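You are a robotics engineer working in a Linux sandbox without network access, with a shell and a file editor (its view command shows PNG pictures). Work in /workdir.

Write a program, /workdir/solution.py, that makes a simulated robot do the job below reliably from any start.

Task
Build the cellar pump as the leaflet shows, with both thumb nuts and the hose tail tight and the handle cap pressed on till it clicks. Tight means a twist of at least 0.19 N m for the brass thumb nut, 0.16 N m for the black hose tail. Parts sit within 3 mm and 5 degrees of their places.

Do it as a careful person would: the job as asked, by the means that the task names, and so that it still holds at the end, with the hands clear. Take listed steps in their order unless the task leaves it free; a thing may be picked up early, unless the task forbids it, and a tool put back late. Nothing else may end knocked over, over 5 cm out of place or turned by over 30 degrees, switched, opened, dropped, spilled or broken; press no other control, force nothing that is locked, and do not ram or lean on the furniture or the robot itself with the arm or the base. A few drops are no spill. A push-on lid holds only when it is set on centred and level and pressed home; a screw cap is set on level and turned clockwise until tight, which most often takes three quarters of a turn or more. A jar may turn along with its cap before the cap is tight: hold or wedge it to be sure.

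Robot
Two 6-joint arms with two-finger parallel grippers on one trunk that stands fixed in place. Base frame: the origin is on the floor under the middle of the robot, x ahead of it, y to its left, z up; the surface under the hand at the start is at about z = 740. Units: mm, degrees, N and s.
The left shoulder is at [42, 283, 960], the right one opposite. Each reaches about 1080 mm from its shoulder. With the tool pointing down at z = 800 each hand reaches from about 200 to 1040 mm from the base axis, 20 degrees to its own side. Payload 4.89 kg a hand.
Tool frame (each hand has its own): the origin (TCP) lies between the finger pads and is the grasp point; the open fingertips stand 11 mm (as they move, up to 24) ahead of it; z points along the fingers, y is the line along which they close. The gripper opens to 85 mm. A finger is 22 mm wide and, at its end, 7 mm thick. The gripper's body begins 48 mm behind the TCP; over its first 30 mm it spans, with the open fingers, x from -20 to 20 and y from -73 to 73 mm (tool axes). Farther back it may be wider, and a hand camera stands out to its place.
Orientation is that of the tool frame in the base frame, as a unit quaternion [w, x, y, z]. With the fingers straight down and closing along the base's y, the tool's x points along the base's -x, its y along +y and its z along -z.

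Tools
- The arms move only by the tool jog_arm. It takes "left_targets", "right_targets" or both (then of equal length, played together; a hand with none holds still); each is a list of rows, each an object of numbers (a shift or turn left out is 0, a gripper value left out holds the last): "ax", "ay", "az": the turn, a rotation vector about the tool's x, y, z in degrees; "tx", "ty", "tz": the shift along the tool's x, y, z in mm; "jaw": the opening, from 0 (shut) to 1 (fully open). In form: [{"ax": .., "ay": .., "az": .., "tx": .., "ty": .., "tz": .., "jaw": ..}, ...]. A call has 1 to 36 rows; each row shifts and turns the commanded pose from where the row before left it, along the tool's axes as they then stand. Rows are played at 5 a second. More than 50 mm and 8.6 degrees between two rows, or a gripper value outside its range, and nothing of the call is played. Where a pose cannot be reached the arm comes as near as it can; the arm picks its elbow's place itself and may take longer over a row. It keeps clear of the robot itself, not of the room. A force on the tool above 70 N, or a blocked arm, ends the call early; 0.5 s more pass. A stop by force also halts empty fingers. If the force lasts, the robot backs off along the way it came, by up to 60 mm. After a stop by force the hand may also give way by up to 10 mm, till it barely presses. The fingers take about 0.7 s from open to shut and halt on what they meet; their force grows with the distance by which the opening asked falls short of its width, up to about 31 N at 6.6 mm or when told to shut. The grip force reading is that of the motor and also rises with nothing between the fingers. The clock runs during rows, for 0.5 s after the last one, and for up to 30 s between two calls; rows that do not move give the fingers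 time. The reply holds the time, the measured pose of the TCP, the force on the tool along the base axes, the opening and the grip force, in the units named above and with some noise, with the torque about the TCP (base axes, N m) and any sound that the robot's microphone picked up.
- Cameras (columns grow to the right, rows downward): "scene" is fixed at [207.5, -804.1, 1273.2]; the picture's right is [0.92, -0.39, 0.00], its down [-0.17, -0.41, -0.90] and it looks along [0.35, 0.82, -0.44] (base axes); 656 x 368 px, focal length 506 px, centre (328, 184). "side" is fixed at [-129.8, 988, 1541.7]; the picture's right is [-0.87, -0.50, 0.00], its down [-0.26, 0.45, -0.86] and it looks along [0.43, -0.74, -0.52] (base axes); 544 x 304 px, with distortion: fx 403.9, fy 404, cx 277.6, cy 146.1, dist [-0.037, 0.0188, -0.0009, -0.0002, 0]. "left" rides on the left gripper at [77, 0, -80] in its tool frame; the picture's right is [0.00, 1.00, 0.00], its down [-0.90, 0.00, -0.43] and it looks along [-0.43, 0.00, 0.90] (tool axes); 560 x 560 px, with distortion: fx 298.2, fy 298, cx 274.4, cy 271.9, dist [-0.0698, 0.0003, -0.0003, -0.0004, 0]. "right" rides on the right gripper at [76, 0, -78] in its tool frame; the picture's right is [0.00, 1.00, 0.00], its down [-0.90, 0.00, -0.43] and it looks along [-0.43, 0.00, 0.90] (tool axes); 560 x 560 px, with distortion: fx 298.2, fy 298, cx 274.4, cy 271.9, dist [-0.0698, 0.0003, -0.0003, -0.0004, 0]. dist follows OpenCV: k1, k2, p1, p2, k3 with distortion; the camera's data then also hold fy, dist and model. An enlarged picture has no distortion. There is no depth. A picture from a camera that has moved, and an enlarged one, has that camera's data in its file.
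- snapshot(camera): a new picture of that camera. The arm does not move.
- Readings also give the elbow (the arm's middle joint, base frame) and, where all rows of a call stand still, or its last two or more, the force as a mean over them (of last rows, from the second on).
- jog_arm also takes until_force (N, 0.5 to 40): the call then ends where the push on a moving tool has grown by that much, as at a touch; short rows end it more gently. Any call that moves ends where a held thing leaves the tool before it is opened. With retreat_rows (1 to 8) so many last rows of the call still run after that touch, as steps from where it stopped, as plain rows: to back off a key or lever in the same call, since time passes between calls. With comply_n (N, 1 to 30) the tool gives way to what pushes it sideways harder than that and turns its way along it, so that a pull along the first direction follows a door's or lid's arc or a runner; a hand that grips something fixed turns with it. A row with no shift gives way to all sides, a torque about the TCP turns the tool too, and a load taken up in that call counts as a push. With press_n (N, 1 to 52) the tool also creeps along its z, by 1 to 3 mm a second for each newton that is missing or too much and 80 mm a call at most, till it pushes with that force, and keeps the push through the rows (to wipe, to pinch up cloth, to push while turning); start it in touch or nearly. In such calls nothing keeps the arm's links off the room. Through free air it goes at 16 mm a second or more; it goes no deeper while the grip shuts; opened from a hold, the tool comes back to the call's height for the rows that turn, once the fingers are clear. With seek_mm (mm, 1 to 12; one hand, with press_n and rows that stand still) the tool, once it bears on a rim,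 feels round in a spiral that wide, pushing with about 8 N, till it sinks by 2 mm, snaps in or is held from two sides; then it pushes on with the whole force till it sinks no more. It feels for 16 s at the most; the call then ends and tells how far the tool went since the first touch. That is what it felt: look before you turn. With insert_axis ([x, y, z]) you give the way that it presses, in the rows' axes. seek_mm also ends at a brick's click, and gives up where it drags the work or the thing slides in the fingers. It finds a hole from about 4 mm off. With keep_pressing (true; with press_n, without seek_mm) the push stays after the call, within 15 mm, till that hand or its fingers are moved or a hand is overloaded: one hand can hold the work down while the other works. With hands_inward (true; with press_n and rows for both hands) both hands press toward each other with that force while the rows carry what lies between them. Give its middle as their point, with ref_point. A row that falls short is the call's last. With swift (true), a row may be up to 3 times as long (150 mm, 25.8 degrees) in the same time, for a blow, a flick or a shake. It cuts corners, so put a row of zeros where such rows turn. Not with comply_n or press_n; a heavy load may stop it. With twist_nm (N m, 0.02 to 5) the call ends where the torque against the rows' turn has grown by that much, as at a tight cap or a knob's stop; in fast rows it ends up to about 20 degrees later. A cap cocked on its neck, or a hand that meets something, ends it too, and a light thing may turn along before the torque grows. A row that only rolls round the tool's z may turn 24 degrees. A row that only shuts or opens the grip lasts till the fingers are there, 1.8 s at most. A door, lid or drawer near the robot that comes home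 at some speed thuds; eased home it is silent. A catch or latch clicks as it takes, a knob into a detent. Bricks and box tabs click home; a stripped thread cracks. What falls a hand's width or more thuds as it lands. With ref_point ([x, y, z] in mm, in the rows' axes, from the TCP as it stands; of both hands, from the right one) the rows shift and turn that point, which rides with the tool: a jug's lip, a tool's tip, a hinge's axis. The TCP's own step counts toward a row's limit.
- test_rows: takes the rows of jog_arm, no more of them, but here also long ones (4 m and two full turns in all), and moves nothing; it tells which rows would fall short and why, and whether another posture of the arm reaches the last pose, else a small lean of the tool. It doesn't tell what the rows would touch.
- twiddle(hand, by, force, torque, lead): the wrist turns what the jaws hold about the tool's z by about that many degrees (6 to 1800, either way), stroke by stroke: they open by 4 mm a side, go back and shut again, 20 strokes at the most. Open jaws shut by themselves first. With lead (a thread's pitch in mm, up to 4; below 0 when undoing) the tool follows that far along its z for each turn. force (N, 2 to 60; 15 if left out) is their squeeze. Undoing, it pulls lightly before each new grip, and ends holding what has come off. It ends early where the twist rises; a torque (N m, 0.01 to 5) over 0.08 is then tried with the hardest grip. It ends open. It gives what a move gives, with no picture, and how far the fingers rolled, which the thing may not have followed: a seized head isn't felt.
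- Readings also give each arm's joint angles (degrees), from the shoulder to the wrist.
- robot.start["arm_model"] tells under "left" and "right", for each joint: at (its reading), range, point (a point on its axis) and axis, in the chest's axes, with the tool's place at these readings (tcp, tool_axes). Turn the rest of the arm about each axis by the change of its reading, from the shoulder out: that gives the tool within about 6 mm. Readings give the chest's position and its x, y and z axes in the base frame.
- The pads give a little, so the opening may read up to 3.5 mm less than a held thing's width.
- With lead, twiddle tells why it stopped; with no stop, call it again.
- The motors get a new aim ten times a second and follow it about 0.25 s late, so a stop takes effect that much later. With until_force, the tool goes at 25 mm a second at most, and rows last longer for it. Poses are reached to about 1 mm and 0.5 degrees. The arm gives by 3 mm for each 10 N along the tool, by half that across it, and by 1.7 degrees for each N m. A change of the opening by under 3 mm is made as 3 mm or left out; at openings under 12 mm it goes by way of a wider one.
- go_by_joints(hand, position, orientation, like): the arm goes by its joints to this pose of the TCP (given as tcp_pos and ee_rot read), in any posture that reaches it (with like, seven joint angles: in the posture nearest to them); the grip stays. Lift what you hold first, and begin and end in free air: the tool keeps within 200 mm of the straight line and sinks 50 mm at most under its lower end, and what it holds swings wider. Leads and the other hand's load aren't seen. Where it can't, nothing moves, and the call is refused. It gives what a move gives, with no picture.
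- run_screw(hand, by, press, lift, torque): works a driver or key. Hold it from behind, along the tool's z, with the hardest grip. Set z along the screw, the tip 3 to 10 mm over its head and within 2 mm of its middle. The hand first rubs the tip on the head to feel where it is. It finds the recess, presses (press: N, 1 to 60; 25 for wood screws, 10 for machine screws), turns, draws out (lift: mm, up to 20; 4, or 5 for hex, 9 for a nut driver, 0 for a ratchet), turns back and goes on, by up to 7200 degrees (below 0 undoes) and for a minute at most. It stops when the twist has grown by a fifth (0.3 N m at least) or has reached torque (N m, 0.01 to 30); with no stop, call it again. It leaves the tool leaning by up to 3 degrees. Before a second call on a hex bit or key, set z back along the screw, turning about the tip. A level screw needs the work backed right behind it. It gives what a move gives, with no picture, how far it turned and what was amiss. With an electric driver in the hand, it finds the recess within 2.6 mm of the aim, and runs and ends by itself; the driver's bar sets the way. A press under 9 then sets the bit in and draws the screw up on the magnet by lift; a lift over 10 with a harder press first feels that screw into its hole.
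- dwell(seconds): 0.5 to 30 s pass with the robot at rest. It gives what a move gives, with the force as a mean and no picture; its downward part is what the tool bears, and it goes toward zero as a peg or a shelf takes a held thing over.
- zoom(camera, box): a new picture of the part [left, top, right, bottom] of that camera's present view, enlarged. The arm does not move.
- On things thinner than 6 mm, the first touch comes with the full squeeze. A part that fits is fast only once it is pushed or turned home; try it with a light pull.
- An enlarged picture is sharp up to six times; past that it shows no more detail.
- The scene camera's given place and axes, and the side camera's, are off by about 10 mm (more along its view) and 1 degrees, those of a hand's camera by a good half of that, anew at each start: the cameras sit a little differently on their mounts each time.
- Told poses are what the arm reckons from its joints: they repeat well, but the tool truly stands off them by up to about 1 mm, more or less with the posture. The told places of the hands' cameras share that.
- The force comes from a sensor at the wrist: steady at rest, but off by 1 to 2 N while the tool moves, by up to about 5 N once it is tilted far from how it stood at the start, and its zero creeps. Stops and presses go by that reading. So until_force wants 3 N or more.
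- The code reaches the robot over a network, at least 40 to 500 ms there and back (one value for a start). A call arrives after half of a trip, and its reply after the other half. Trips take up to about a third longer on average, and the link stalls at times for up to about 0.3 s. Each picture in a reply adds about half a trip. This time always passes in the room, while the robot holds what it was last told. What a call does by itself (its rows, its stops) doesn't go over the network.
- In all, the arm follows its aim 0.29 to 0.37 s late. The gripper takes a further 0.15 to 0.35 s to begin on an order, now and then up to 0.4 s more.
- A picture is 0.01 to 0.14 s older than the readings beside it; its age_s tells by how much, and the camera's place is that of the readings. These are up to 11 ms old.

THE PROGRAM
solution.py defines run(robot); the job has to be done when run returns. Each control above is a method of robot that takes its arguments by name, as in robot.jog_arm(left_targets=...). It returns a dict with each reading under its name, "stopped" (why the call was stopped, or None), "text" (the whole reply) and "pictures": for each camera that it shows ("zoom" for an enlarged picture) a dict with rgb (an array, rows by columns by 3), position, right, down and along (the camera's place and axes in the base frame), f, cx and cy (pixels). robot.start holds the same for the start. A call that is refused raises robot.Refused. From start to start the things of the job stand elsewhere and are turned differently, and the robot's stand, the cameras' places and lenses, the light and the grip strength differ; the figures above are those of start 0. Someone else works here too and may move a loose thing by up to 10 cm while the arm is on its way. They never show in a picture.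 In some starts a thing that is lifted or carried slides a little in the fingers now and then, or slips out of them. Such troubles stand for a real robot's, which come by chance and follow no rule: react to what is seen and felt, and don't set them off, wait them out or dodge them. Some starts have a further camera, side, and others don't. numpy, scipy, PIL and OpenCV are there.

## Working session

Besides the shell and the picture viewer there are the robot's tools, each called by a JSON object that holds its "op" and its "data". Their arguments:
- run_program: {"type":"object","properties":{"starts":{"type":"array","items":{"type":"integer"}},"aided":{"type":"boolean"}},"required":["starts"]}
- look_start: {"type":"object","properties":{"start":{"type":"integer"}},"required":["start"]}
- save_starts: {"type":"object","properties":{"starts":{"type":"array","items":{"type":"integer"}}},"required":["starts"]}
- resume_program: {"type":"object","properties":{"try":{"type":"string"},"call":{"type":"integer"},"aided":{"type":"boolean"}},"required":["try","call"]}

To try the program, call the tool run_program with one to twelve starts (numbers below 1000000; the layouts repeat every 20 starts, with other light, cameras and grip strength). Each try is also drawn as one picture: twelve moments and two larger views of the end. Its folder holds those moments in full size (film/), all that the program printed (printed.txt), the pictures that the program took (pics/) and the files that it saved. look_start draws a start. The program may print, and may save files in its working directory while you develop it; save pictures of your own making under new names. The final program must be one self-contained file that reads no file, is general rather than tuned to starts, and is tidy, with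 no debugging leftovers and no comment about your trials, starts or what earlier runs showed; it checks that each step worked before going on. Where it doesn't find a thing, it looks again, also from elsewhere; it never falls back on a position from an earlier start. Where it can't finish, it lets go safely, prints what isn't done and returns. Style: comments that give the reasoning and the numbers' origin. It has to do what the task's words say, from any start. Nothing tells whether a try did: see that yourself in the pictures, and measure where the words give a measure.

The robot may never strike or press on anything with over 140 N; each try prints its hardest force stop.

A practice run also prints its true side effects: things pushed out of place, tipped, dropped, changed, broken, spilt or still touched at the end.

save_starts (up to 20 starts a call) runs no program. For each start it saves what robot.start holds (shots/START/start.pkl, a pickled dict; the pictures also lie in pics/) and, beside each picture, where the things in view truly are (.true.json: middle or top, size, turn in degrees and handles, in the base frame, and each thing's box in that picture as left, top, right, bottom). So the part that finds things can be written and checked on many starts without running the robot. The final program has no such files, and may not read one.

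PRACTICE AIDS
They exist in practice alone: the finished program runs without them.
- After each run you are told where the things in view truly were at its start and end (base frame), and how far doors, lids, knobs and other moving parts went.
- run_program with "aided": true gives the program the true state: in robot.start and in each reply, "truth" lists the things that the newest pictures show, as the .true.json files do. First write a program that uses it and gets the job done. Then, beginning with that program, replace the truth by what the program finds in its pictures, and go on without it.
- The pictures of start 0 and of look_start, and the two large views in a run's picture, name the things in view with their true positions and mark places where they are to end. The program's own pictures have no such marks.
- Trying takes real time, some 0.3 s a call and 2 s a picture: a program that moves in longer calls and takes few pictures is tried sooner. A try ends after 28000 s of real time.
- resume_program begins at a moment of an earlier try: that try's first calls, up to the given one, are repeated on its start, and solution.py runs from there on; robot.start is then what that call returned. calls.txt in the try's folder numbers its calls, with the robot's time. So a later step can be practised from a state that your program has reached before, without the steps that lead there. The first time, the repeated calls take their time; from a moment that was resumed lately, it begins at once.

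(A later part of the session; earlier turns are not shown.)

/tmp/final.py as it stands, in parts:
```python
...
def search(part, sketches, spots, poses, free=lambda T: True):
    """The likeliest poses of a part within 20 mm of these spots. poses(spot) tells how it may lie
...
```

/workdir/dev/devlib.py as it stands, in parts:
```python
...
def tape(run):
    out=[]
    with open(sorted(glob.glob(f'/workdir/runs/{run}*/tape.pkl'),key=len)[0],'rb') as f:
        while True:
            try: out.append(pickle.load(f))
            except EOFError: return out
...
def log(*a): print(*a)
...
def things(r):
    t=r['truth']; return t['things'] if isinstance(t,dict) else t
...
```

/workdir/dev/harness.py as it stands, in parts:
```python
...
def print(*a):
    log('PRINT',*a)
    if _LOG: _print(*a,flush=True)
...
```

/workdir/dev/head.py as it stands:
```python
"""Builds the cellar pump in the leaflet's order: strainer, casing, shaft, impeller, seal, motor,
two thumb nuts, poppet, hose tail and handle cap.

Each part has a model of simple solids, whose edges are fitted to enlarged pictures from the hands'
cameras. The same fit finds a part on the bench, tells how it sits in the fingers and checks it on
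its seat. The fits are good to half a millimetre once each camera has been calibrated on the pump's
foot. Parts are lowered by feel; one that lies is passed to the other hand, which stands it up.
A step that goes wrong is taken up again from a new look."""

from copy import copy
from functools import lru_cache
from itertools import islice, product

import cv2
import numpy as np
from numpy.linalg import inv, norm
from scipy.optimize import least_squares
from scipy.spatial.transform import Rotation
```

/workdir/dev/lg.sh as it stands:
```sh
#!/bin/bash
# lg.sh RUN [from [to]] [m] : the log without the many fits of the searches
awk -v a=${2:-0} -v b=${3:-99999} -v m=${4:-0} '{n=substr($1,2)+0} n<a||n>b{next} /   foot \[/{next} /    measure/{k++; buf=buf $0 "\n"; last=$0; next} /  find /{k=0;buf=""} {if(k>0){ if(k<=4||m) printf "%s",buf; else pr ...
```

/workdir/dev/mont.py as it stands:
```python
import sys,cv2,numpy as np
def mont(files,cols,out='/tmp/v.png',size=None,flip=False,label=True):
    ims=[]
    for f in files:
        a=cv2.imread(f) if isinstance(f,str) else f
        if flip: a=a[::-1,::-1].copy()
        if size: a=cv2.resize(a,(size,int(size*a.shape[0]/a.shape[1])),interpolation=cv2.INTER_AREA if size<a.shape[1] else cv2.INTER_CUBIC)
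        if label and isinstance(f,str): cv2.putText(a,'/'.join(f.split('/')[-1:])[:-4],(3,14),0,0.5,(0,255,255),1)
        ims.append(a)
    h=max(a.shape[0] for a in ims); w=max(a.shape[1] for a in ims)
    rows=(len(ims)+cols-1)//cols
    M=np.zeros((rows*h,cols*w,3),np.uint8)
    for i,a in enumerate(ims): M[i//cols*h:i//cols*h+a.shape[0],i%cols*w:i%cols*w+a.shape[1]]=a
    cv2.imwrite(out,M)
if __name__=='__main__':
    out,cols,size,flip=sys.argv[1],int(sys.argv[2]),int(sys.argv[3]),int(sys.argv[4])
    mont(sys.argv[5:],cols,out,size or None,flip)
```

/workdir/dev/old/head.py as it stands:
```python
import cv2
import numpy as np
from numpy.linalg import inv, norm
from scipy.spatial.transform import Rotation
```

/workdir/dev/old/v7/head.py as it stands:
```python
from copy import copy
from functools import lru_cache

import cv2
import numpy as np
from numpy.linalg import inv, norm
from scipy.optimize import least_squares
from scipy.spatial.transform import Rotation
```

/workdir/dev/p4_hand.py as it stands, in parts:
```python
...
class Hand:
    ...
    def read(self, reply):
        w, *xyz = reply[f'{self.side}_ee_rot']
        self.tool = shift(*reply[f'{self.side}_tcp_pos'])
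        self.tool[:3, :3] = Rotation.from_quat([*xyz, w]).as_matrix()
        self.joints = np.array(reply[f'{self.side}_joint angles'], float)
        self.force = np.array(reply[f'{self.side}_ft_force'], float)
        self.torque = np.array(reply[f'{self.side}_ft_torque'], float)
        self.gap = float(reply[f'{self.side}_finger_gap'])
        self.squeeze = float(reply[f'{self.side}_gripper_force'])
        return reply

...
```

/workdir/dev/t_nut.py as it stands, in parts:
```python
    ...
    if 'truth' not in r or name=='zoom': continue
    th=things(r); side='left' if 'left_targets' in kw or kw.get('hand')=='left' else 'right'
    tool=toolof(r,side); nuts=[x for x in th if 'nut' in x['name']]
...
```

```bash
cd /workdir/dev; cat > a_tmp.py <<'E'
from devlib import *
import os
for run in ['021_start26','023_start36','026_start58','027_start40','027_start42','027_start43','028_start47','028_start50','028_start52']:
    t=tape(run)
    for n,(name,kw,r) in enumerate(t):
        if 'left the tool' in str(r.get('stopped')):
            side='left' if 'left hand' in r['stopped'] else 'right'
            a={ (x['name'],i):x for i,x in enumerate(things(t[n-1][2]))}
            print(run,n,r['stopped'][:22],'t',t[n-1][2].get('t'),r['t'],'tcp',t[n-1][2].get(side+'_tcp_pos'),'->',r[side+'_tcp_pos'],'gap',t[n-1][2].get(side+'_finger_gap'),r[side+'_finger_gap'],'grip',t[n-1][2].get(side+'_gripper_force'))
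            print('    dz rows',[round(-row.get('tz',0)) for row in kw[side+'_targets']])
            p0=np.array(t[n-1][2].get(side+'_tcp_pos') or t[n-2][2].get(side+'_tcp_pos'))
            x=min(things(t[n-1][2]),key=lambda x:norm((np.array(x['centre'])-p0)[:2]))
            for m in range(n-1,n+4):
                print('      ',t[m][2].get('t'),[(y['centre'],y['tilt']) for y in things(t[m][2]) if y['name']==x['name']],x['name'])
E
python3 a_tmp.py
```

```text
021_start26 138 stopped in row 10 (rig t 295.0 298.1 tcp [837.6, -366.4, 825.7] -> [777.7, -214.2, 951.0] gap 55.5 0.0 grip 34.7
    dz rows [12, 28, 45, 28, 12, 0, 0, 0, 0, 0, 0, 0, 0, 0, 0, -7, -16, -7, 0]
       295.0 [([837.0, -367.0, 796.0], 0)] pump motor
       298.1 [([813.0, -311.0, 805.0], 8)] pump motor
       300.8 [([813.0, -311.0, 805.0], 8)] pump motor
       303.6 [([813.0, -311.0, 805.0], 8)] pump motor
       None [([813.0, -311.0, 805.0], 8)] pump motor
026_start58 172 stopped in row 8 (left t 452.3 455.1 tcp [844.9, 314.7, 783.1] -> [844.0, 312.1, 965.5] gap 25.7 0.0 grip 32.8
    dz rows [10, 24, 38, 40, 38, 24, 10, 0, 0, 0, 0, 0, 0, 0, 0, 0, 0, 0, -8, -20, -32, -20, -8, 0]
       452.3 [([660.0, 171.0, 824.0], 0), ([845.0, 315.0, 760.0], 1)] brass thumb nut
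       455.1 [([660.0, 171.0, 824.0], 0), ([846.0, 316.0, 760.0], 0)] brass thumb nut
       457.9 [([660.0, 171.0, 824.0], 0), ([846.0, 316.0, 760.0], 0)] brass thumb nut
       460.9 [([660.0, 171.0, 824.0], 0), ([846.0, 316.0, 760.0], 0)] brass thumb nut
       None [([660.0, 171.0, 824.0], 0), ([846.0, 316.0, 760.0], 0)] brass thumb nut
027_start40 63 stopped in row 10 (lef t 148.1 151.3 tcp [624.8, 289.2, 773.5] -> [604.8, 201.7, 896.2] gap 72.0 17.6 grip 40.0
    dz rows [12, 28, 44, 28, 12, 0, 0, 0, 0, 0, 0, 0, 0, 0, 0, 0, 0, 0, 0, -7, -16, -7, 0]
       148.1 [([634.0, 310.0, 774.0], 0)] yellow pump casing
       151.3 [([621.0, 275.0, 774.0], 0)] yellow pump casing
       153.4 [([621.0, 275.0, 774.0], 0)] yellow pump casing
       155.4 [([621.0, 275.0, 774.0], 0)] yellow pump casing
       158.0 [([621.0, 275.0, 774.0], 0)] yellow pump casing
027_start42 143 stopped in row 6 (left t 352.1 354.2 tcp [721.2, 125.7, 782.3] -> [719.1, 125.9, 905.5] gap 25.2 0.0 grip 27.5
    dz rows [12, 28, 44, 28, 12, 0, 0, 0, 0, 0, 0, 0, 0, 0, 0, 0, -7, -16, -7, 0]
       352.1 [([720.0, 126.0, 760.0], 0), ([675.0, 67.0, 760.0], 0)] brass thumb nut
       354.2 [([721.0, 125.0, 760.0], 0), ([675.0, 67.0, 760.0], 0)] brass thumb nut
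       356.6 [([721.0, 125.0, 760.0], 0), ([675.0, 67.0, 760.0], 0)] brass thumb nut
       358.8 [([721.0, 125.0, 760.0], 0), ([675.0, 67.0, 760.0], 0)] brass thumb nut
       361.6 [([721.0, 125.0, 760.0], 0), ([675.0, 67.0, 760.0], 0)] brass thumb nut
027_start43 51 stopped in row 6 (left t 118.8 120.9 tcp [558.3, 188.1, 775.0] -> [561.3, 182.8, 885.1] gap 57.7 4.3 grip 34.6
    dz rows [10, 25, 39, 25, 10, 0, 0, 0, 0, 0, 0, 0, -9, -21, -21, -9, 0]
       118.8 [([558.0, 188.0, 762.0], 0)] slotted strainer ring
       120.9 [([560.0, 188.0, 762.0], 0)] slotted strainer ring
       122.8 [([560.0, 188.0, 762.0], 0)] slotted strainer ring
       124.7 [([560.0, 188.0, 762.0], 0)] slotted strainer ring
       127.3 [([560.0, 188.0, 762.0], 0)] slotted strainer ring
028_start47 51 stopped in row 12 (lef t 99.8 102.9 tcp [524.5, 229.5, 775.0] -> [606.4, 61.9, 884.5] gap 58.0 7.6 grip 35.6
    dz rows [10, 25, 39, 25, 10, 0, 0, 0, 0, 0, 0, 0, -9, -21, -21, -9, 0]
       99.8 [([524.0, 229.0, 762.0], 0)] slotted strainer ring
       102.9 [([458.0, 277.0, 773.0], 64)] slotted strainer ring
       104.6 [([257.0, -45.0, 769.0], 90)] slotted strainer ring
       106.5 [([117.0, -141.0, 46.0], 90)] slotted strainer ring
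       109.1 [([117.0, -141.0, 46.0], 90)] slotted strainer ring
028_start50 209 stopped in row 5 (righ t 471.2 473.1 tcp [722.1, -314.0, 826.0] -> [722.2, -314.0, 946.0] gap 55.7 16.8 grip 41.6
    dz rows [12, 29, 45, 29, 12, 0, 0, 0, 0, 0, 0, 0, 0, 0, 0, -7, -16, -7, 0]
       471.2 [([722.0, -314.0, 796.0], 0)] pump motor
       473.1 [([723.0, -314.0, 796.0], 0)] pump motor
       475.3 [([723.0, -314.0, 796.0], 0)] pump motor
       477.4 [([723.0, -314.0, 796.0], 0)] pump motor
       480.1 [([723.0, -314.0, 796.0], 0)] pump motor
028_start52 62 stopped in row 12 (lef t 125.9 129.5 tcp [711.4, 274.7, 775.0] -> [710.6, 113.7, 897.5] gap 72.0 0.0 grip 31.3
    dz rows [12, 28, 44, 28, 12, 0, 0, 0, 0, 0, 0, 0, 0, 0, 0, 0, 0, 0, -7, -16, -7, 0]
       125.9 [([719.0, 297.0, 774.0], 0)] yellow pump casing
       129.5 [([706.0, 200.0, 774.0], 0)] yellow pump casing
       131.4 [([706.0, 200.0, 774.0], 0)] yellow pump casing
       133.3 [([706.0, 200.0, 774.0], 0)] yellow pump casing
       136.3 [([706.0, 200.0, 774.0], 0)] yellow pump casing
```

```bash
cd /workdir; for r in 48 50; do echo == $r; cat runs/028_start$r/printed.txt; dev/lg.sh 028_start$r | grep -v "measure\|survey" | awk '/checkpoint 3/{p=1} p{print} /checkpoint 4/{exit}'; done
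```

```text
== 48
With the sealing ring: the sealing ring is not on its seat.
The pump is built.
sim 1118 cpu 82 calls 495
#98 215s #### checkpoint 3 cpu 33.36 real 417
#98 215s grip left [693.89 54.95 783.27 -1.75 2.02 89.85] merit 6.39
#101 221s find sealing ring 0.85 (array([-150.66, 132.09, 11.8 ]), 0)
#105 231s closed 40.1 2.0 [ 0.6 -0.3 1.6] [693.7 55.4 782.4]
#107 236s held sealing ring 0.73 [ 1.47 -0.39 -1.37] [-0.08 -0.94 0. ]
#107 236s off [ -1.39 0.75 -42.94] 1.16 grasp [-1.25 -0.39 23.36] [ 0.02 0. -1. ]
#109 241s lowered False 6.42 [0.71 0.25 6.42] [ 0.3 -0.2 0.5] 58.8
#110 243s to the rim [0.51 0.75 1.42] [1.3 0.4 2.1] 58.8
#113 247s sits sealing ring 0.25 [0.39 1.61 4.13] [ 0.83 -2.71 -0. ]
#116 250s sits sealing ring 0.28 [-0.01 1.67 5.49] [ 0.94 -1.9 0. ]
#120 263s bed -90 False 3.68 [ 0.3 -0.7 2.5]
#124 273s bed 0 False -1.22 [ 1. -0.1 1.3]
#127 276s sits sealing ring 0.26 [0.79 2.92 0.47] [ 1.91 -1.64 -0. ]
#130 279s sits sealing ring 0.27 [0.07 1.67 6.41] [ 1. -2.81 -0. ]
#134 291s bed -45 False 4.18 [-0.3 0.8 2.3]
#138 300s bed 45 False 3.68 [ 0.9 -0.8 1.4]
#141 304s sits sealing ring 0.22 [-0.68 1.6 4.74] [1.48 1.22 0. ]
#144 308s sits sealing ring 0.32 [-0.14 2.05 3.89] [ 3.83 1.31 -0. ]
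#151 330s bed -90 True 3.28 [-0.3 0. 2.6]
#155 340s bed 0 True 2.28 [ 0. -0.2 0.4]
#158 344s sits sealing ring 0.23 [0.85 2.72 1.09] [ 1.43 -2.47 -0. ]
#161 347s sits sealing ring 0.26 [0.82 2.94 0.13] [ 1.74 -1.43 -0. ]
#165 359s bed -45 False 4.28 [0.1 0. 2.4]
#169 369s bed 45 False 3.98 [1. 0.1 2.2]
#172 372s sits sealing ring 0.23 [-1.2 1.5 2.27] [-1.89 3.77 -0. ]
#175 376s sits sealing ring 0.31 [-0.22 1.95 3.84] [ 3.78 1.57 -0. ]
#175 376s PRINT With the sealing ring: the sealing ring is not on its seat.
#184 388s find sealing ring 0.85 (array([-7.68, 0.13, 55.74]), 13)
#184 388s grip left [562.96 -88.15 827.58 3.54 5.14 45.49] merit -1.72
#187 397s find sealing ring 0.83 (array([-8.58, 0.78, 55.69]), 13)
#188 397s sits sealing ring 0.23 [-1.51 -0.01 3.04] [-1.26 -1.25 0. ]
#191 403s sits sealing ring 0.24 [-1.6 0.94 0.64] [ 0.17 -2.33 0. ]
#195 417s bed -90 False 3.78 [ 0.5 -1. 2.6]
#199 427s bed 0 False 3.98 [ 0.4 -0.9 2.6]
#202 430s sits sealing ring 0.24 [-0.16 0.27 4.31] [ 1.69 -3.35 -0. ]
#205 433s sits sealing ring 0.22 [-0.82 1.58 0.68] [ 2.62 -2.19 0. ]
#209 445s bed -45 False 4.08 [ 0. -0.4 1.7]
#213 454s bed 45 False 4.38 [ 0.7 -0.3 1.1]
#216 458s sits sealing ring 0.24 [-0.85 -1.33 7.13] [-3.2 -4.92 0. ]
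#219 462s sits sealing ring 0.27 [-1.97 -0.85 3.37] [-3.51 2.36 0. ]
#226 484s bed -90 True 2.98 [ 0.2 -0.7 1.8]
#230 494s bed 0 True 4.38 [0.9 0.2 1.6]
#233 497s sits sealing ring 0.78 [-5.33 0.22 1.73] [0.57 9.33 0. ]
#236 501s sits sealing ring 0.85 [-5.37 0.05 1.96] [0.69 9.72 0. ]
#240 513s bed -45 False 1.88 [-0.3 -0.3 -0.2]
#244 522s bed 45 False -0.42 [1. 0.3 4. ]
#247 526s sits sealing ring 0.8 [-0.86 -0.16 -0.69] [ 0.81 -0.27 0. ]
#247 526s #### checkpoint 4 cpu 53.68 real 900
== 50
With the sealing ring: the sealing ring is not on its seat.
With the motor: an arm was stopped: stopped in row 5 (right hand): the held thing left the tool; the commanded pose is now the measured one.
The pump is built.
sim 1092 cpu 97 calls 421
#98 230s #### checkpoint 3 cpu 35.35 real 436
#98 230s grip left [742.61 155.38 782.34 -0.09 0.11 90. ] merit 6.95
#101 237s find sealing ring 0.87 (array([-150.09, 132.71, 11.69]), 0)
#104 246s closed 40.8 2.0 [-1.8 0.6 3.4] [742.7 155.6 783.7]
#106 251s held sealing ring 0.8 [-0.44 0.45 -0.25] [ 0.05 -0.26 0. ]
#106 251s off [ -0.85 0.43 -46.44] 0.27 grasp [ 0.4 0.45 23.86] [ 0.01 -0. -1. ]
#111 260s lowered False 5.74 [-0.42 0.03 6.04] [-1.3 0.9 1.3] 58.8
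#112 263s to the rim [ 0.28 -0.17 1.34] [-0.5 0.4 1.4] 58.8
#115 267s sits sealing ring 0.25 [ 0.2 -0.04 5.42] [-0.92 0.06 0. ]
#118 271s sits sealing ring 0.28 [ 2.98 -0.06 0.64] [-2.4 -4.4 -0. ]
#122 285s bed -90 False -1.42 [-1. 0.6 1.1]
#126 295s bed 0 False -1.72 [-1.3 -0.1 1. ]
#129 298s sits sealing ring 0.26 [ 0.24 -0.13 5.7 ] [-1.04 -0.04 0. ]
#132 302s sits sealing ring 0.27 [ 3. -0.17 0.7 ] [-2.45 -4.49 0. ]
#136 316s bed -45 False -1.42 [-1. 0.5 1.3]
#140 326s bed 45 False -1.32 [-0.9 0.3 1. ]
#143 329s sits sealing ring 0.25 [ 0.5 -0.18 6.32] [-1.03 0.13 0. ]
#146 334s sits sealing ring 0.26 [ 1.48 1.63 -4.56] [-4.74 4.09 -0. ]
#153 356s bed -90 True -1.42 [-1.6 0.4 1. ]
#157 367s bed 0 True -1.92 [-1.2 0.1 0.5]
#160 370s sits sealing ring 0.26 [ 0.1 -0.02 6. ] [-0.65 0.11 -0. ]
#163 374s sits sealing ring 0.28 [ 3.03 -0.13 0.68] [-2.42 -4.54 0. ]
#167 388s bed -45 False -0.92 [-1.6 0.4 0.7]
#171 398s bed 45 False -1.62 [-1.5 -0.7 0.8]
#174 402s sits sealing ring 0.24 [0.47 0.07 6.13] [-0.88 -0.01 -0. ]
#177 406s sits sealing ring 0.16 [ 0.88 1.16 -0.49] [-1.79 3.57 -0. ]
#177 406s PRINT With the sealing ring: the sealing ring is not on its seat.
#186 418s find sealing ring 0.8 (array([38.09, 63.19, 12.11]), 3)
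#186 418s grip right [674.16 -32.77 782.68 0.48 2.83 -30. ] merit 9.98
#189 429s find sealing ring 0.88 (array([38.7 , 63.89, 11.25]), 2)
#193 441s closed 40.8 2.1 [-0.1 0.5 0.5] [674.2 -33.1 782.2]
#195 445s held sealing ring 0.78 [-0.98 0.44 0.68] [ 0.01 4.34 -0. ]
#195 445s off [ 1.18 -1.06 -46.85] 4.15 grasp [ 1.04 0.44 21.72] [-0.07 -0. -1. ]
#197 448s held sealing ring 0.78 [-0.03 -0. -0.15] [-0.02 0.22 -0. ]
#197 448s off [ 0.29 0.06 -45.01] 0.24 grasp [ 1.08 0.44 21.86] [-0.08 0. -1. ]
#199 453s lowered False 7.73 [0.3 0.32 7.42] [ 0.6 0.7 -1.1] 58.1
#200 455s to the rim [0.1 0.22 4.42] [-0.2 0.1 -0.7] 58.1
#203 459s sits sealing ring 0.87 [-0.28 0.64 0.08] [ 0.11 -1.01 -0. ]
#203 459s #### checkpoint 4 cpu 51.92 real 748
```

```bash
cd /workdir; for d in runs/02[13678]_*; do echo "$(basename $d): $(awk '/checkpoint 3/{p=1} p{print} /checkpoint 4/{exit}' $d/log.txt | grep -E 'closed|lowered|to the rim|sits|  off' | sed -E 's/^#[0-9]+ [0-9]+s +//; s/np.float64//g; s/ +/ /g' | awk '{if($1=="sits") printf " | sits %s",$4; else if($1=="closed") printf " | closed %s",$2; else if ($1=="off") {split($0,a,"grasp"); g=a[2]} else if ($1=="lowered") printf " | g%s low %s %s gap %s",g,$2,$3,$NF; else printf " | rim"}' | cut -c1-200)"; done
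```

```text
021_start24:  | closed 40.7 | g [-0.39 0.39 26.75] [ 0. -0. -1.] low True 2.86 gap 41.6 | sits 0.29 | sits 0.63 | sits 0.86 | sits 0.84 | sits 0.88 | sits 0.83
021_start26:  | closed 40.7 | g [-0.18 -0.1 23.16] [ 0. 0. -1.] low False 6.45 gap 58.8 | sits 0.88 | sits 0.86 | sits 0.87
021_start27:  | closed 40.8 | g [ 0.19 0.11 22.89] [ 0.02 -0. -1. ] low False 6.74 gap 58.8 | sits 0.73 | sits 0.45 | sits 0.8
021_start28:  | closed 40.9 | g [-0.37 0.03 22.12] [ 0.01 -0. -1. ] low False 7.46 gap 58.8 | sits 0.85
023_start30:  | closed 40.8 | g [ 0.4 0.13 23.68] [ 0.01 0. -1. ] low False 5.91 gap 58.8 | rim | sits 0.82
023_start32:  | closed 40.5 | g [-0.06 0.27 22.77] [ 0.01 0. -1. ] low False 6.86 gap 58.8 | rim | sits 0.19 | sits 0.18 | sits 0.6 | sits 0.81 | sits 0.75 | sits 0.79 | sits 0.71 | sits 0.83 | sits 0.81
023_start36:  | closed 40.8 | g [ 0.36 0.2 23. ] [ 0.01 0. -1. ] low False 6.59 gap 58.8 | rim | sits 0.83
023_start39:  | closed 41.6 | g [ 0.19 0.55 22.65] [-0. -0. -1.] low False 6.89 gap 58.9 | rim | sits 0.21 | sits 0.27 | sits 0.69 | sits 0.84 | sits 0.78 | sits 0.5 | sits 0.83
026_start54:  | closed 40.7 | g [ 0.54 0.16 22.78] [ 0. -0. -1.] low False 6.83 gap 58.8 | rim | sits 0.83
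026_start55:  | closed 41.0 | g [-0.46 -0.28 22.88] [ 0.01 0. -1. ] low False 6.74 gap 58.9 | rim | sits 0.82
026_start57:  | closed 41.2 | g [ 0.29 -0.02 21.76] [ 0. 0. -1.] low False 7.82 gap 58.8 | rim | sits 0.84
026_start58:  | closed 40.8 | g [ 0. 0.09 24.06] [ 0.01 0. -1. ] low False 5.53 gap 58.8 | rim | sits 0.86
027_start40:  | closed 40.7 | g [ 0.1 0.04 23.81] [ 0.01 0. -1. ] low False 5.82 gap 58.8 | rim | sits 0.82
027_start41:  | closed 40.8 | g [ 0.41 0.15 23.38] [-0. -0. -1.] low False 6.21 gap 58.8 | rim | sits 0.81
027_start42:  | closed 41.3 | g [ 1.19 -0.04 22.13] [-0. 0. -1.] low False 7.39 gap 58.8 | rim | sits 0.79
027_start43:  | closed 41.0 | g [ 0.52 0.3 22.27] [-0. -0. -1.] low False 7.29 gap 58.9 | rim | sits 0.82
027_start45:  | closed 40.4 | g [-0.3 0.33 25.82] [ 0.01 0. -1. ] low False 3.83 gap 58.8 | rim | sits 0.33 | sits 0.51 | sits 0.82 | sits 0.84 | sits 0.81 | sits 0.82 | sits 0.86
027_start49:  | closed 41.2 | g [-0.19 -0.02 22.49] [-0. 0. -1.] low False 7.09 gap 58.7 | rim | sits 0.89
027_start51:  | closed 40.8 | g [ 0.03 0.18 22.75] [ 0.01 0. -1. ] low False 6.84 gap 58.8 | rim | sits 0.88
027_start53:  | closed 40.3 | g [-0.67 0.19 24.68] [ 0.01 -0. -1. ] low False 4.98 gap 58.9 | rim | sits 0.87
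028_start44:  | closed 41.1 | g [ 1.02 0.04 22.88] [-0. 0. -1.] low False 6.67 gap 58.8 | rim | sits 0.86
028_start46:  | closed 40.9 | g [ 0.11 -0.13 24.21] [-0. 0. -1.] low False 5.37 gap 58.9 | rim | sits 0.88
028_start47: 
028_start48:  | closed 40.1 | g [-1.25 -0.39 23.36] [ 0.02 0. -1. ] low False 6.42 gap 58.8 | rim | sits 0.25 | sits 0.28 | sits 0.26 | sits 0.27 | sits 0.22 | sits 0.32 | sits 0.23 | sits 0.26 | sits 0.23 | sits 
028_start50:  | closed 40.8 | g [ 0.4 0.45 23.86] [ 0.01 -0. -1. ] low False 5.74 gap 58.8 | rim | sits 0.25 | sits 0.28 | sits 0.26 | sits 0.27 | sits 0.25 | sits 0.26 | sits 0.26 | sits 0.28 | sits 0.24 | sits 0
028_start52:  | closed 41.2 | g [ 1.12 0.15 24.8 ] [-0. 0. -1.] low False 4.81 gap 58.8 | rim | sits 0.87
028_start56:  | closed 41.2 | g [ 0.16 -0.09 22.24] [-0. 0. -1.] low False 7.37 gap 58.8 | rim | sits 0.89
028_start59:  | closed 41.2 | g [ 0.89 0.66 23.84] [-0. -0. -1.] low False 5.75 gap 58.8 | rim | sits 0.84
028_start70:  | closed 40.0 | g [-2.26 0.34 25.3 ] [ 0.02 -0. -1. ] low False 4.45 gap 58.8 | rim | sits 0.85
028_start76:  | closed 40.9 | g [-0.62 -0.16 24.09] [ 0. 0. -1.] low False 5.48 gap 58.9 | rim | sits 0.83
028_start77:  | closed 41.2 | g [ 0.6 -0.01 23.21] [-0. 0. -1.] low False 6.32 gap 58.9 | rim | sits 0.87
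028_start79:  | closed 40.8 | g [-0.38 -0.01 22.84] [ 0. 0. -1.] low False 6.75 gap 58.9 | rim | sits 0.89
```

```bash
cd /workdir; ls dev/old runs | head -120; ls runs/028_start50
```

```text
dev/old:
head.py
p1_geom.py
p3_vision.py
p6_job_v1.py
solution_run023.py
v2
v3
v4
v5
v6
v7
y_drop.py
y_nuts.py
y_nutx.py
y_seal_cycles.py

runs:
002_start0
003_start0
004_start0
005_start4
006_start4
007_start4
008_start4
009_start4
010_start4
011_start4
012_start4
013_start4
014_start4
015_start0
015_start10
015_start11
015_start12
015_start13
015_start16
015_start19
015_start2
015_start3
015_start5
016_start0
016_start10
016_start19
016_start3
017_start0
017_start10
017_start19
017_start3
018_start1
018_start11
018_start13
018_start16
018_start19
018_start2
018_start3
018_start5
019_start1
019_start11
019_start16
019_start2
020_start1
020_start13
020_start16
020_start3
021_start24
021_start26
021_start27
021_start28
022_start6
022_start7
022_start8
022_start9
023_start30
023_start32
023_start36
023_start39
024_start39
025_start39
026_start54
026_start55
026_start57
026_start58
027_start40
027_start41
027_start42
027_start43
027_start45
027_start49
027_start51
027_start53
028_start44
028_start46
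028_start47
028_start48
028_start50
028_start52
028_start56
028_start59
028_start70
028_start76
028_start77
028_start79
calls.txt
ck_0.pkl
ck_1.pkl
ck_10.pkl
ck_11.pkl
ck_2.pkl
ck_3.pkl
ck_4.pkl
ck_5.pkl
ck_6.pkl
ck_7.pkl
ck_9.pkl
film
film.png
log.txt
pics
printed.txt
solution.py
states.pkl
tape.pkl
```

```bash
cd /workdir; for d in runs/019*; do echo == $d; grep -v "measure\|survey\|calibrate" $d/log.txt | sed 's/np.float64//g; s/  */ /g' | cut -c1-150 | sed -n '14,60p'; done | head -130
```

```text
== runs/019_start1
#27 41s find strainer ring 0.74 (array([-218.07, -104.4 , 9.99]), 0)
#27 41s find thumb nut 0.71 (array([-52.05, 114.89, 7.87]), 0)
#27 41s find thumb nut 0.59 (array([-86.32, 184.68, 7.88]), 0)
#27 41s find valve poppet 0.29 (array([344.6 , -63.65, 14.5 ]), 0)
#27 41s grip left [455.89 123.36 776.94 0.05 0.03 -0.07] merit 15.02 of 96
#30 76s find strainer ring 0.83 (array([-217.67, -104.15, 8.36]), 0)
#33 85s closed 57.4 37.1 [ 0.5 -0.7 0.1] [456.6 123.2 774.9]
#35 90s held strainer ring 0.66 [0.01 0.05 0.38] [ 0.04 -0.31 -0. ]
#35 90s believed [559.71 -95.17 810.98] 36.6
#35 90s TRUTH {'centre': [560.0, -95.0, 812.0], 'yaw': 20.0, 'tilt': 0, 'foot_top_z': [802.0, 822.0]}
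#35 90s off [ 0.18 0.2 -39.39] 0.38 grasp [ 0.39 -0.01 23.52] [ 0. 0.01 -1. ]
#40 99s lowered True [ 0.9 -0.42 -0.41] [ 0.4 -0.9 0.7] [0.13 0.04 0.02]
#42 102s sits strainer ring 0.65 [ 0.9 0.19 -0.37] [-0.16 -0.48 -0. ]
#42 102s grip left [620.67 244.01 774.38 0.02 0.03 -20.35] merit 14.4 of 16
#44 105s find casing 0.76 (array([-339.04, 60.64, 21.32]), 0)
#47 116s closed 72.2 36.4 [-1.1 -1.2 1.1] [621.8 243.8 774. ]
#49 121s held casing 0.58 [-0.02 0.2 -0.55] [ 0.1 -0.03 0.1 ]
#49 121s believed [560.02 -94.77 866.73] 36.5
#49 121s TRUTH {'centre': [537.0, -94.0, 867.0], 'yaw': -90.0, 'tilt': 0, 'foot_top_z': [845.0, 889.0]}
#49 121s off [ -0.08 -0.19 -62.28] 0.38 grasp [ 0.86 0.12 22.68] [ 0. -0. -1.]
#51 130s lowered True [ 0.73 -0.2 -1.02] [ 0.6 -0.8 -0.2] [0.06 0.06 0. ]
#53 132s sits casing 0.73 [0.09 0.89 0.24] [ 1.37 0.11 -0.23]
#53 132s ==== cycle 0 [0. 0. 0.]
#53 132s grip left [694.19 54.84 780.11 -0.57 1.37 89.93] merit 6.28 of 30
#55 138s find sealing ring 0.86 (array([-150.46, 132.68, 11.8 ]), 0)
#58 146s closed 40.7 1.2 [-0.1 -0.7 0.8] [692.6 55.6 783.5]
#58 146s TRUTH gripped {'centre': [693.0, 55.0, 765.0], 'yaw': -90.0, 'tilt': 0, 'foot_top_z': [761.0, 769.0]}
#60 151s held sealing ring 0.72 [-0.13 0.11 0.34] [-0.05 0.09 0. ]
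#60 151s believed [559.77 -94.75 850.62] 1.2
#60 151s TRUTH {'centre': [559.0, -94.0, 852.0], 'yaw': -180.0, 'tilt': 0, 'foot_top_z': [847.0, 856.0]}
#60 151s off [ -0.1 -0.41 -46.33] 0.25 grasp [ 0.12 0.11 23.28] [ 0. 0. -1.]
#65 160s lowered False 6.32 [-0.14 -0.01 5.73] [-0.1 -1.1 0.5] 40.7
#67 162s sits sealing ring 0.85 [ 0.09 0.82 -0.08] [ 0.13 -0.83 0. ]
#67 162s TRUTH RESULT {'centre': [560.0, -94.0, 805.0], 'yaw': -180.0, 'tilt': 1, 'foot_top_z': [801.0, 810.0]}
#67 162s TRUTH {'centre': [560.0, -94.0, 805.0], 'yaw': -180.0, 'tilt': 1, 'foot_top_z': [801.0, 810.0]}
#70 169s wall 10.0 37.1
#71 171s TRUTH lifted {'centre': [561.0, -94.0, 866.0], 'yaw': -177.0, 'tilt': 2, 'foot_top_z': [861.0, 871.0]}
#75 180s TRUTH back {'centre': [694.0, 55.0, 765.0], 'yaw': -176.0, 'tilt': 0, 'foot_top_z': [761.0, 769.0]}
#75 180s ==== cycle 1 [0. 0. 0.]
#75 180s grip left [694. 55. 783.2 0. 0. 90. ] merit 7.13 of 74
#77 183s find sealing ring 0.85 (array([-150.19, 134.2 , 11.73]), 0)
#80 191s closed 40.7 2.6 [ 0.6 -0.6 2.3] [694.4 55. 783.4]
#80 191s TRUTH gripped {'centre': [694.0, 55.0, 765.0], 'yaw': -176.0, 'tilt': 0, 'foot_top_z': [761.0, 769.0]}
#82 196s held sealing ring 0.72 [ 0.13 -0.11 -0.35] [-0.02 0.02 0. ]
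#82 196s believed [560.24 -94.54 849.87] 1.8
#82 196s TRUTH {'centre': [560.0, -94.0, 851.0], 'yaw': 94.0, 'tilt': 0, 'foot_top_z': [847.0, 855.0]}
#82 196s off [ -0.68 0.05 -45.49] 0.04 grasp [-0.43 -0.11 23.13] [ 0. 0. -1.]
== runs/019_start11
#27 50s find handle cap 0.62 (array([ 91.17, 105.52, 20.63]), 0)
#27 50s find impeller 0.67 (array([220.69, 29.87, 25.19]), 1)
#27 50s find hose tail 0.55 (array([419.32, -63.9 , 8.35]), 103)
#27 50s find sealing ring 0.74 (array([-158.42, 144.55, 10.64]), 0)
#27 50s find strainer ring 0.67 (array([-177.54, -130. , 6.47]), 20)
#27 50s find thumb nut 0.73 (array([-42.2 , 141.84, 7.98]), 0)
#27 50s find thumb nut 0.72 (array([-128.26, 19.78, 8.36]), 4)
#27 50s find valve poppet 0.39 (array([188.59, -65.97, 14.52]), 0)
#27 50s grip left [425.29 133.63 773.39 -0.51 -19.64 -0.5 ] merit 12.27 of 96
#30 87s find strainer ring 0.78 (array([-176.78, -129.34, 6.24]), 21)
#33 98s closed 57.6 24.7 [-0.7 1.9 -1.7] [426.5 132.3 773. ]
#35 103s held strainer ring 0.7 [ 0.45 0.34 -0.05] [ 0.31 -0.09 -0. ]
#35 103s believed [560.39 -45.59 811.27] 25.1
#35 103s TRUTH {'centre': [561.0, -45.0, 813.0], 'yaw': 172.0, 'tilt': 0, 'foot_top_z': [803.0, 823.0]}
#35 103s off [ -0.97 0.06 -40.01] 0.37 grasp [ 0.42 -0.45 25.43] [ 0.01 0. -1. ]
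#40 115s lowered True [ 0.12 0.05 -0.68] [-0.2 -0.3 0.1] [ 0.07 -0.02 0.01]
#42 117s sits strainer ring 0.7 [ 0.33 -0.02 -0.33] [-0.72 -0.12 0. ]
#42 117s grip left [618.33 300.88 773.72 -0.02 -0.02 -25.94] merit 14.31 of 16
#44 122s find casing 0.78 (array([-346.3 , 55.18, 21.47]), 0)
#47 133s closed 72.0 25.0 [0.5 0.3 0. ] [617.5 300.3 772.9]
#49 138s held casing 0.66 [ 0.45 -0.53 0.74] [-0.36 -0.63 -0.89]
#49 138s believed [559.11 -45.13 866.71] 24.9
#49 138s TRUTH {'centre': [537.0, -44.0, 868.0], 'yaw': -91.0, 'tilt': 1, 'foot_top_z': [844.0, 892.0]}
#49 138s off [ 0.04 0.23 -62.78] 1.25 grasp [ 0.71 -0.69 21.29] [-0. 0.01 -1. ]
#52 149s lowered True [-0.13 0.35 -1.43] [ 0.2 0. -1.5] [-0.05 -0.01 0. ]
#54 152s sits casing 0.77 [-0.47 0.33 -0.3 ] [ 1.21 0.02 -0.17]
#54 152s ==== cycle 0 [0. 0. 0.]
#54 152s grip left [705. 112.35 785.13 0.08 -0.23 -0.41] merit 1.08 of 48
#56 157s find sealing ring 0.87 (array([-150.28, 131.95, 11.74]), 0)
#56 157s grip left [692.42 104.28 781.74 0.18 -0.04 89.59] merit 6.61 of 74
#58 161s find sealing ring 0.88 (array([-150.78, 132.42, 11.62]), 0)
#61 172s closed 40.8 1.2 [-0.5 -0.2 -0.6] [693. 104.8 781.4]
#61 172s TRUTH gripped {'centre': [694.0, 105.0, 765.0], 'yaw': -90.0, 'tilt': 0, 'foot_top_z': [761.0, 769.0]}
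#63 177s held sealing ring 0.77 [ 0.65 -0.59 -0.46] [-0.02 -0.22 0. ]
#63 177s believed [560.02 -45.93 848.94] 1.2
#63 177s TRUTH {'centre': [560.0, -45.0, 851.0], 'yaw': -179.0, 'tilt': 0, 'foot_top_z': [847.0, 855.0]}
#63 177s off [ -1.16 0.8 -44.52] 0.3 grasp [-0.64 -0.59 22.07] [ 0. 0. -1.]
#65 183s lowered False 7.58 [-0.01 0.15 8.02] [-0.4 0. -0.5] 40.4
#67 186s sits sealing ring 0.87 [-0.58 0.54 -0.77] [ 0.21 -1.01 -0. ]
#67 186s TRUTH RESULT {'centre': [559.0, -44.0, 805.0], 'yaw': -179.0, 'tilt': 1, 'foot_top_z': [801.0, 810.0]}
#67 186s TRUTH {'centre': [559.0, -44.0, 805.0], 'yaw': -179.0, 'tilt': 1, 'foot_top_z': [801.0, 810.0]}
#70 193s wall 0.0 15.3
#72 198s PRINT sim 198 cpu 43 calls 72
== runs/019_start16
#25 42s find handle cap 0.51 (array([171.29, 166.84, 20.88]), 0)
#25 42s find impeller 0.59 (array([188.48, 79.61, 21.58]), 0)
#25 42s find hose tail 0.43 (array([ 408.42, -106.57, 4.86]), 105)
#25 42s find sealing ring 0.62 (array([-149.56, 137.19, 13.05]), 3)
#25 42s find strainer ring 0.63 (array([-164.42, -128. , 5.99]), 20)
#25 42s find thumb nut 0.73 (array([-76.45, 96.79, 7.95]), 0)
#25 42s find thumb nut 0.66 (array([90.84, 91.88, 7.85]), 0)
#25 42s find valve poppet 0.41 (array([261.3 , -93.72, 14.55]), 0)
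#25 42s grip left [577.16 119.43 771.77 -0.27 -20.02 -0.06] merit 10.13 of 96
#28 80s find strainer ring 0.76 (array([-164.63, -127.09, 6.46]), 21)
#31 89s closed 57.5 33.9 [-0.6 -0.1 -0.1] [577.6 120. 772.2]
#33 94s held strainer ring 0.65 [-0.01 -0.02 0.05] [0.11 0.02 0. ]
#33 94s believed [709.9 -45.38 810.86] 34.0
#33 94s TRUTH {'centre': [710.0, -46.0, 812.0], 'yaw': -132.0, 'tilt': 0, 'foot_top_z': [802.0, 822.0]}
#33 94s off [ 0.13 0.42 -39.23] 0.03 grasp [-0.05 0.01 24.34] [ 0. -0. -1.]
#36 102s lowered True [ 0.28 0.06 -0.67] [-0.3 -0.4 0.9] [ 0.07 -0.05 0. ]
#38 105s sits strainer ring 0.67 [ 0.18 -0. -0.42] [-0.42 -0.14 -0. ]
#38 105s grip left [691.91 246.72 774.1 0.02 -0.13 26.38] merit 14.28 of 16
#40 109s find casing 0.75 (array([-292.15, -18.11, 21.52]), 0)
#43 119s closed 72.0 33.7 [-1.6 -0.6 0.8] [692.3 247.6 773.9]
#45 126s held casing 0.58 [-0.17 0.36 0.21] [ 0.13 -0.15 0.21]
#45 126s believed [710.79 -44.92 865.66] 33.5
#45 126s TRUTH {'centre': [687.0, -45.0, 866.0], 'yaw': -90.0, 'tilt': 0, 'foot_top_z': [844.0, 888.0]}
#45 126s off [ -0.75 0.08 -61.01] 0.32 grasp [ 0.71 0.11 22.14] [ 0. -0. -1.]
#48 136s lowered True [ 0.56 -0.25 -0.99] [-0.2 0.1 1.2] [-0.05 -0.02 -0.01]
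#50 139s sits casing 0.73 [ 0.27 0.52 -0.04] [ 1.21 -0.05 -0.35]
#50 139s ==== cycle 0 [0. 0. 0.]
#50 139s grip left [847.75 105.36 783.32 -2.68 1.29 90. ] merit 5.61 of 74
#52 145s find sealing ring 0.84 (array([-150.3 , 132.76, 12.02]), 0)
#55 154s closed 41.2 2.4 [ 0.3 -0.4 2.7] [842.7 104.8 783.6]
#55 154s TRUTH gripped {'centre': [842.0, 105.0, 765.0], 'yaw': -90.0, 'tilt': 0, 'foot_top_z': [761.0, 769.0]}
#57 159s held sealing ring 0.74 [ 0.04 -0.12 -0.41] [-0.07 0.11 -0. ]
#57 159s believed [709.84 -45.22 849.63] 1.7
#57 159s TRUTH {'centre': [710.0, -45.0, 851.0], 'yaw': -180.0, 'tilt': 0, 'foot_top_z': [846.0, 855.0]}
#57 159s off [ -0.3 0.21 -45.08] 0.26 grasp [-0.61 -0.12 23.96] [ 0. 0. -1.]
#62 169s lowered False 5.64 [-0.24 -0.09 5.68] [-0.4 -0.3 0.2] 40.7
#64 171s sits sealing ring 0.85 [ 0.5 -0.69 -0.21] [-0.04 -0.75 0. ]
```

```bash
cd /workdir/dev; cat > a_tmp.py <<'E'
from devlib import *
import re
for run in ['028_start50','028_start48','027_start45','023_start39','023_start32','028_start44','028_start46']:
    t=tape(run); L=open(glob.glob(f'/workdir/runs/{run}/log.txt')[0]).read()
    n0=int(re.search(r'#(\d+) \d+s +lowered',L[L.index('checkpoint 3'):]).group(1))
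    side='left' if 'left_targets' in t[n0][1] else 'right'
    foot=[x for x in things(t[n0][2]) if 'foot' in x['name']]
    print(run,side,foot[:1] and foot[0]['centre'])
    for n in range(n0-2,n0+5):
        name,kw,r=t[n]
        if name=='zoom': continue
        s=[x for x in things(r) if 'sealing' in x['name']]
        print('  ',n,r.get('t'),r.get(side+'_tcp_pos'),'gap',r.get(side+'_finger_gap'),'grip',r.get(side+'_gripper_force'),'F',r.get(side+'_ft_force'),r.get('heard'),[(x['centre'],x['size'],x['tilt']) for x in s], [round(row['jaw']*85) for row in kw.get(side+'_targets',[]) if 'jaw' in row])
E
python3 a_tmp.py
```

```text
028_start50 left [610.0, 5.0, 791.0]
   109 255.9 [610.2, 5.2, 860.0] gap 40.8 grip 2.0 F [-1.5, 0.8, 0.6] None [([609.0, 5.0, 841.0], [59.0, 59.0, 8.0], 1)] []
   110 257.2 [609.9, 6.1, 859.8] gap 40.8 grip 1.9 F [-1.1, 1.0, 1.0] None [([609.0, 6.0, 841.0], [59.0, 59.0, 8.0], 0)] []
   111 260.5 [609.2, 5.4, 830.2] gap 58.8 grip 42.4 F [-1.3, 0.9, 1.3] None [([609.0, 5.0, 815.0], [59.0, 59.0, 8.0], 0)] []
   112 263.1 [609.9, 5.2, 825.5] gap 58.8 grip 42.2 F [-0.5, 0.4, 1.4] None [([609.0, 5.0, 810.0], [59.0, 59.0, 8.0], 0)] []
   113 265.0 [609.9, 5.2, 825.5] gap 63.6 grip 0.0 F [-0.5, 0.3, 0.7] None [([674.0, -33.0, 765.0], [59.0, 59.0, 8.0], 2)] [63]
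   114 267.1 [609.5, 5.3, 859.1] gap 69.6 grip 0.1 F [-0.8, 0.1, -0.1] None [([674.0, -33.0, 765.0], [59.0, 59.0, 8.0], 2)] [69]
028_start48 left [560.0, -95.0, 791.0]
   108 238.1 [559.1, -94.8, 861.2] gap 39.4 grip 1.8 F [0.9, -0.3, 0.3] None [([559.0, -95.0, 843.0], [59.0, 59.0, 8.0], 1)] []
   109 241.1 [559.8, -94.2, 831.0] gap 58.8 grip 25.5 F [0.3, -0.2, 0.5] None [([559.0, -94.0, 817.0], [59.0, 59.0, 8.0], 1)] []
   110 243.3 [559.6, -93.7, 826.0] gap 58.8 grip 25.8 F [1.3, 0.4, 2.1] None [([559.0, -94.0, 812.0], [59.0, 59.0, 8.0], 1)] []
   111 244.9 [559.3, -94.2, 825.0] gap 62.9 grip 0.2 F [0.4, -0.1, 0.7] None [([562.0, -90.0, 819.0], [59.0, 59.0, 8.0], 41)] [63]
   112 247.0 [559.6, -93.7, 858.6] gap 68.7 grip 0.2 F [0.3, 0.0, 0.2] None [([561.0, -84.0, 809.0], [59.0, 59.0, 8.0], 15)] [69]
027_start45 left [610.0, 55.0, 791.0]
   111 256.0 [608.8, 55.2, 862.6] gap 40.4 grip 1.3 F [0.4, 0.4, -0.1] None [([608.0, 55.0, 843.0], [59.0, 59.0, 8.0], 0)] []
   112 259.2 [608.6, 55.7, 828.8] gap 58.8 grip 38.1 F [0.6, 0.2, 0.1] None [([608.0, 55.0, 814.0], [59.0, 59.0, 8.0], 1)] []
   113 261.6 [608.3, 55.0, 824.6] gap 58.8 grip 37.5 F [0.8, 0.1, 1.0] None [([608.0, 55.0, 810.0], [59.0, 59.0, 8.0], 1)] []
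   114 263.2 [608.4, 55.0, 824.6] gap 63.6 grip 0.1 F [0.7, 0.5, 0.4] None [([604.0, 53.0, 807.0], [59.0, 59.0, 8.0], 11)] [63]
   115 265.4 [608.5, 55.0, 858.6] gap 69.6 grip 0.1 F [0.4, 0.5, -0.5] None [([604.0, 53.0, 807.0], [59.0, 59.0, 8.0], 11)] [69]
023_start39 left [710.0, 5.0, 791.0]
   112 240.9 [708.6, 4.6, 860.0] gap 41.2 grip 2.1 F [-0.3, -0.7, 0.7] None [([709.0, 5.0, 841.0], [59.0, 59.0, 8.0], 0)] []
   113 242.0 [708.6, 4.6, 859.9] gap 41.2 grip 1.6 F [-0.2, -0.4, 0.7] None [([709.0, 5.0, 841.0], [59.0, 59.0, 8.0], 0)] []
   114 245.1 [709.0, 4.6, 829.9] gap 58.9 grip 21.0 F [-0.4, 0.0, -0.2] None [([709.0, 5.0, 814.0], [59.0, 59.0, 8.0], 0)] []
   115 247.4 [709.5, 4.6, 825.8] gap 58.9 grip 20.8 F [0.7, -0.2, 2.7] None [([710.0, 5.0, 810.0], [59.0, 59.0, 8.0], 0)] []
   116 248.7 [709.2, 4.7, 824.3] gap 63.2 grip 0.6 F [-0.1, -0.6, 0.7] None [([710.0, 5.0, 805.0], [59.0, 59.0, 8.0], 0)] [63]
   117 250.6 [709.0, 4.8, 858.0] gap 69.2 grip 0.1 F [0.0, -0.3, -0.3] None [([718.0, 3.0, 809.0], [59.0, 59.0, 8.0], 15)] [69]
023_start32 left [710.0, -45.0, 791.0]
   112 242.0 [709.4, -45.1, 859.8] gap 40.5 grip 1.5 F [0.1, -0.6, -0.2] None [([709.0, -45.0, 843.0], [59.0, 59.0, 8.0], 0)] []
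   113 244.9 [709.5, -44.7, 829.9] gap 58.8 grip 43.8 F [-0.1, -0.7, 0.3] None [([708.0, -44.0, 816.0], [59.0, 59.0, 8.0], 0)] []
   114 247.0 [709.8, -44.6, 825.4] gap 58.8 grip 44.1 F [0.1, 0.4, 3.5] None [([709.0, -44.0, 811.0], [59.0, 59.0, 8.0], 0)] []
   115 248.4 [709.2, -45.2, 824.3] gap 63.5 grip 0.8 F [0.2, 0.1, 0.9] None [([717.0, -44.0, 808.0], [59.0, 59.0, 8.0], 12)] [63]
   116 250.6 [709.2, -45.4, 857.4] gap 69.5 grip 0.1 F [0.4, -0.2, -0.2] None [([717.0, -44.0, 809.0], [59.0, 59.0, 8.0], 13)] [69]
028_start44 left [660.0, 5.0, 791.0]
   119 259.4 [660.6, 5.0, 858.2] gap 41.1 grip 1.1 F [-0.3, -0.7, 1.0] None [([660.0, 5.0, 840.0], [59.0, 59.0, 8.0], 0)] []
   120 262.2 [660.8, 5.0, 829.1] gap 58.8 grip 23.3 F [0.3, 0.3, 1.2] None [([660.0, 5.0, 814.0], [59.0, 59.0, 8.0], 0)] []
   121 264.6 [661.1, 5.0, 824.8] gap 58.8 grip 23.0 F [-0.2, 0.1, 0.9] None [([660.0, 5.0, 810.0], [59.0, 59.0, 8.0], 0)] []
   122 266.1 [661.1, 5.0, 824.7] gap 62.7 grip 0.0 F [-0.1, -0.2, 0.4] None [([660.0, 6.0, 805.0], [59.0, 59.0, 8.0], 1)] [63]
   123 268.3 [661.2, 4.7, 858.1] gap 68.9 grip 0.1 F [0.5, -0.4, 0.8] None [([660.0, 6.0, 805.0], [59.0, 59.0, 8.0], 1)] [69]
028_start46 left [710.0, -45.0, 791.0]
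   108 218.5 [709.5, -44.7, 860.9] gap 40.9 grip 1.5 F [-0.3, -0.3, 0.0] None [([709.0, -45.0, 842.0], [59.0, 59.0, 8.0], 0)] []
   109 221.5 [709.4, -45.0, 830.6] gap 58.9 grip 35.1 F [-0.4, -0.7, 0.5] None [([709.0, -45.0, 815.0], [59.0, 59.0, 8.0], 0)] []
   110 223.6 [709.3, -44.7, 825.3] gap 58.9 grip 35.1 F [-0.1, -0.3, 2.2] None [([709.0, -45.0, 809.0], [59.0, 59.0, 8.0], 0)] []
   111 224.9 [709.2, -44.6, 824.4] gap 63.5 grip 0.2 F [-0.4, 0.1, -0.1] None [([709.0, -45.0, 805.0], [59.0, 59.0, 8.0], 1)] [63]
   112 226.9 [709.2, -44.4, 858.1] gap 69.6 grip 0.0 F [-0.8, -0.1, -0.3] None [([709.0, -45.0, 805.0], [59.0, 59.0, 8.0], 1)] [69]
```

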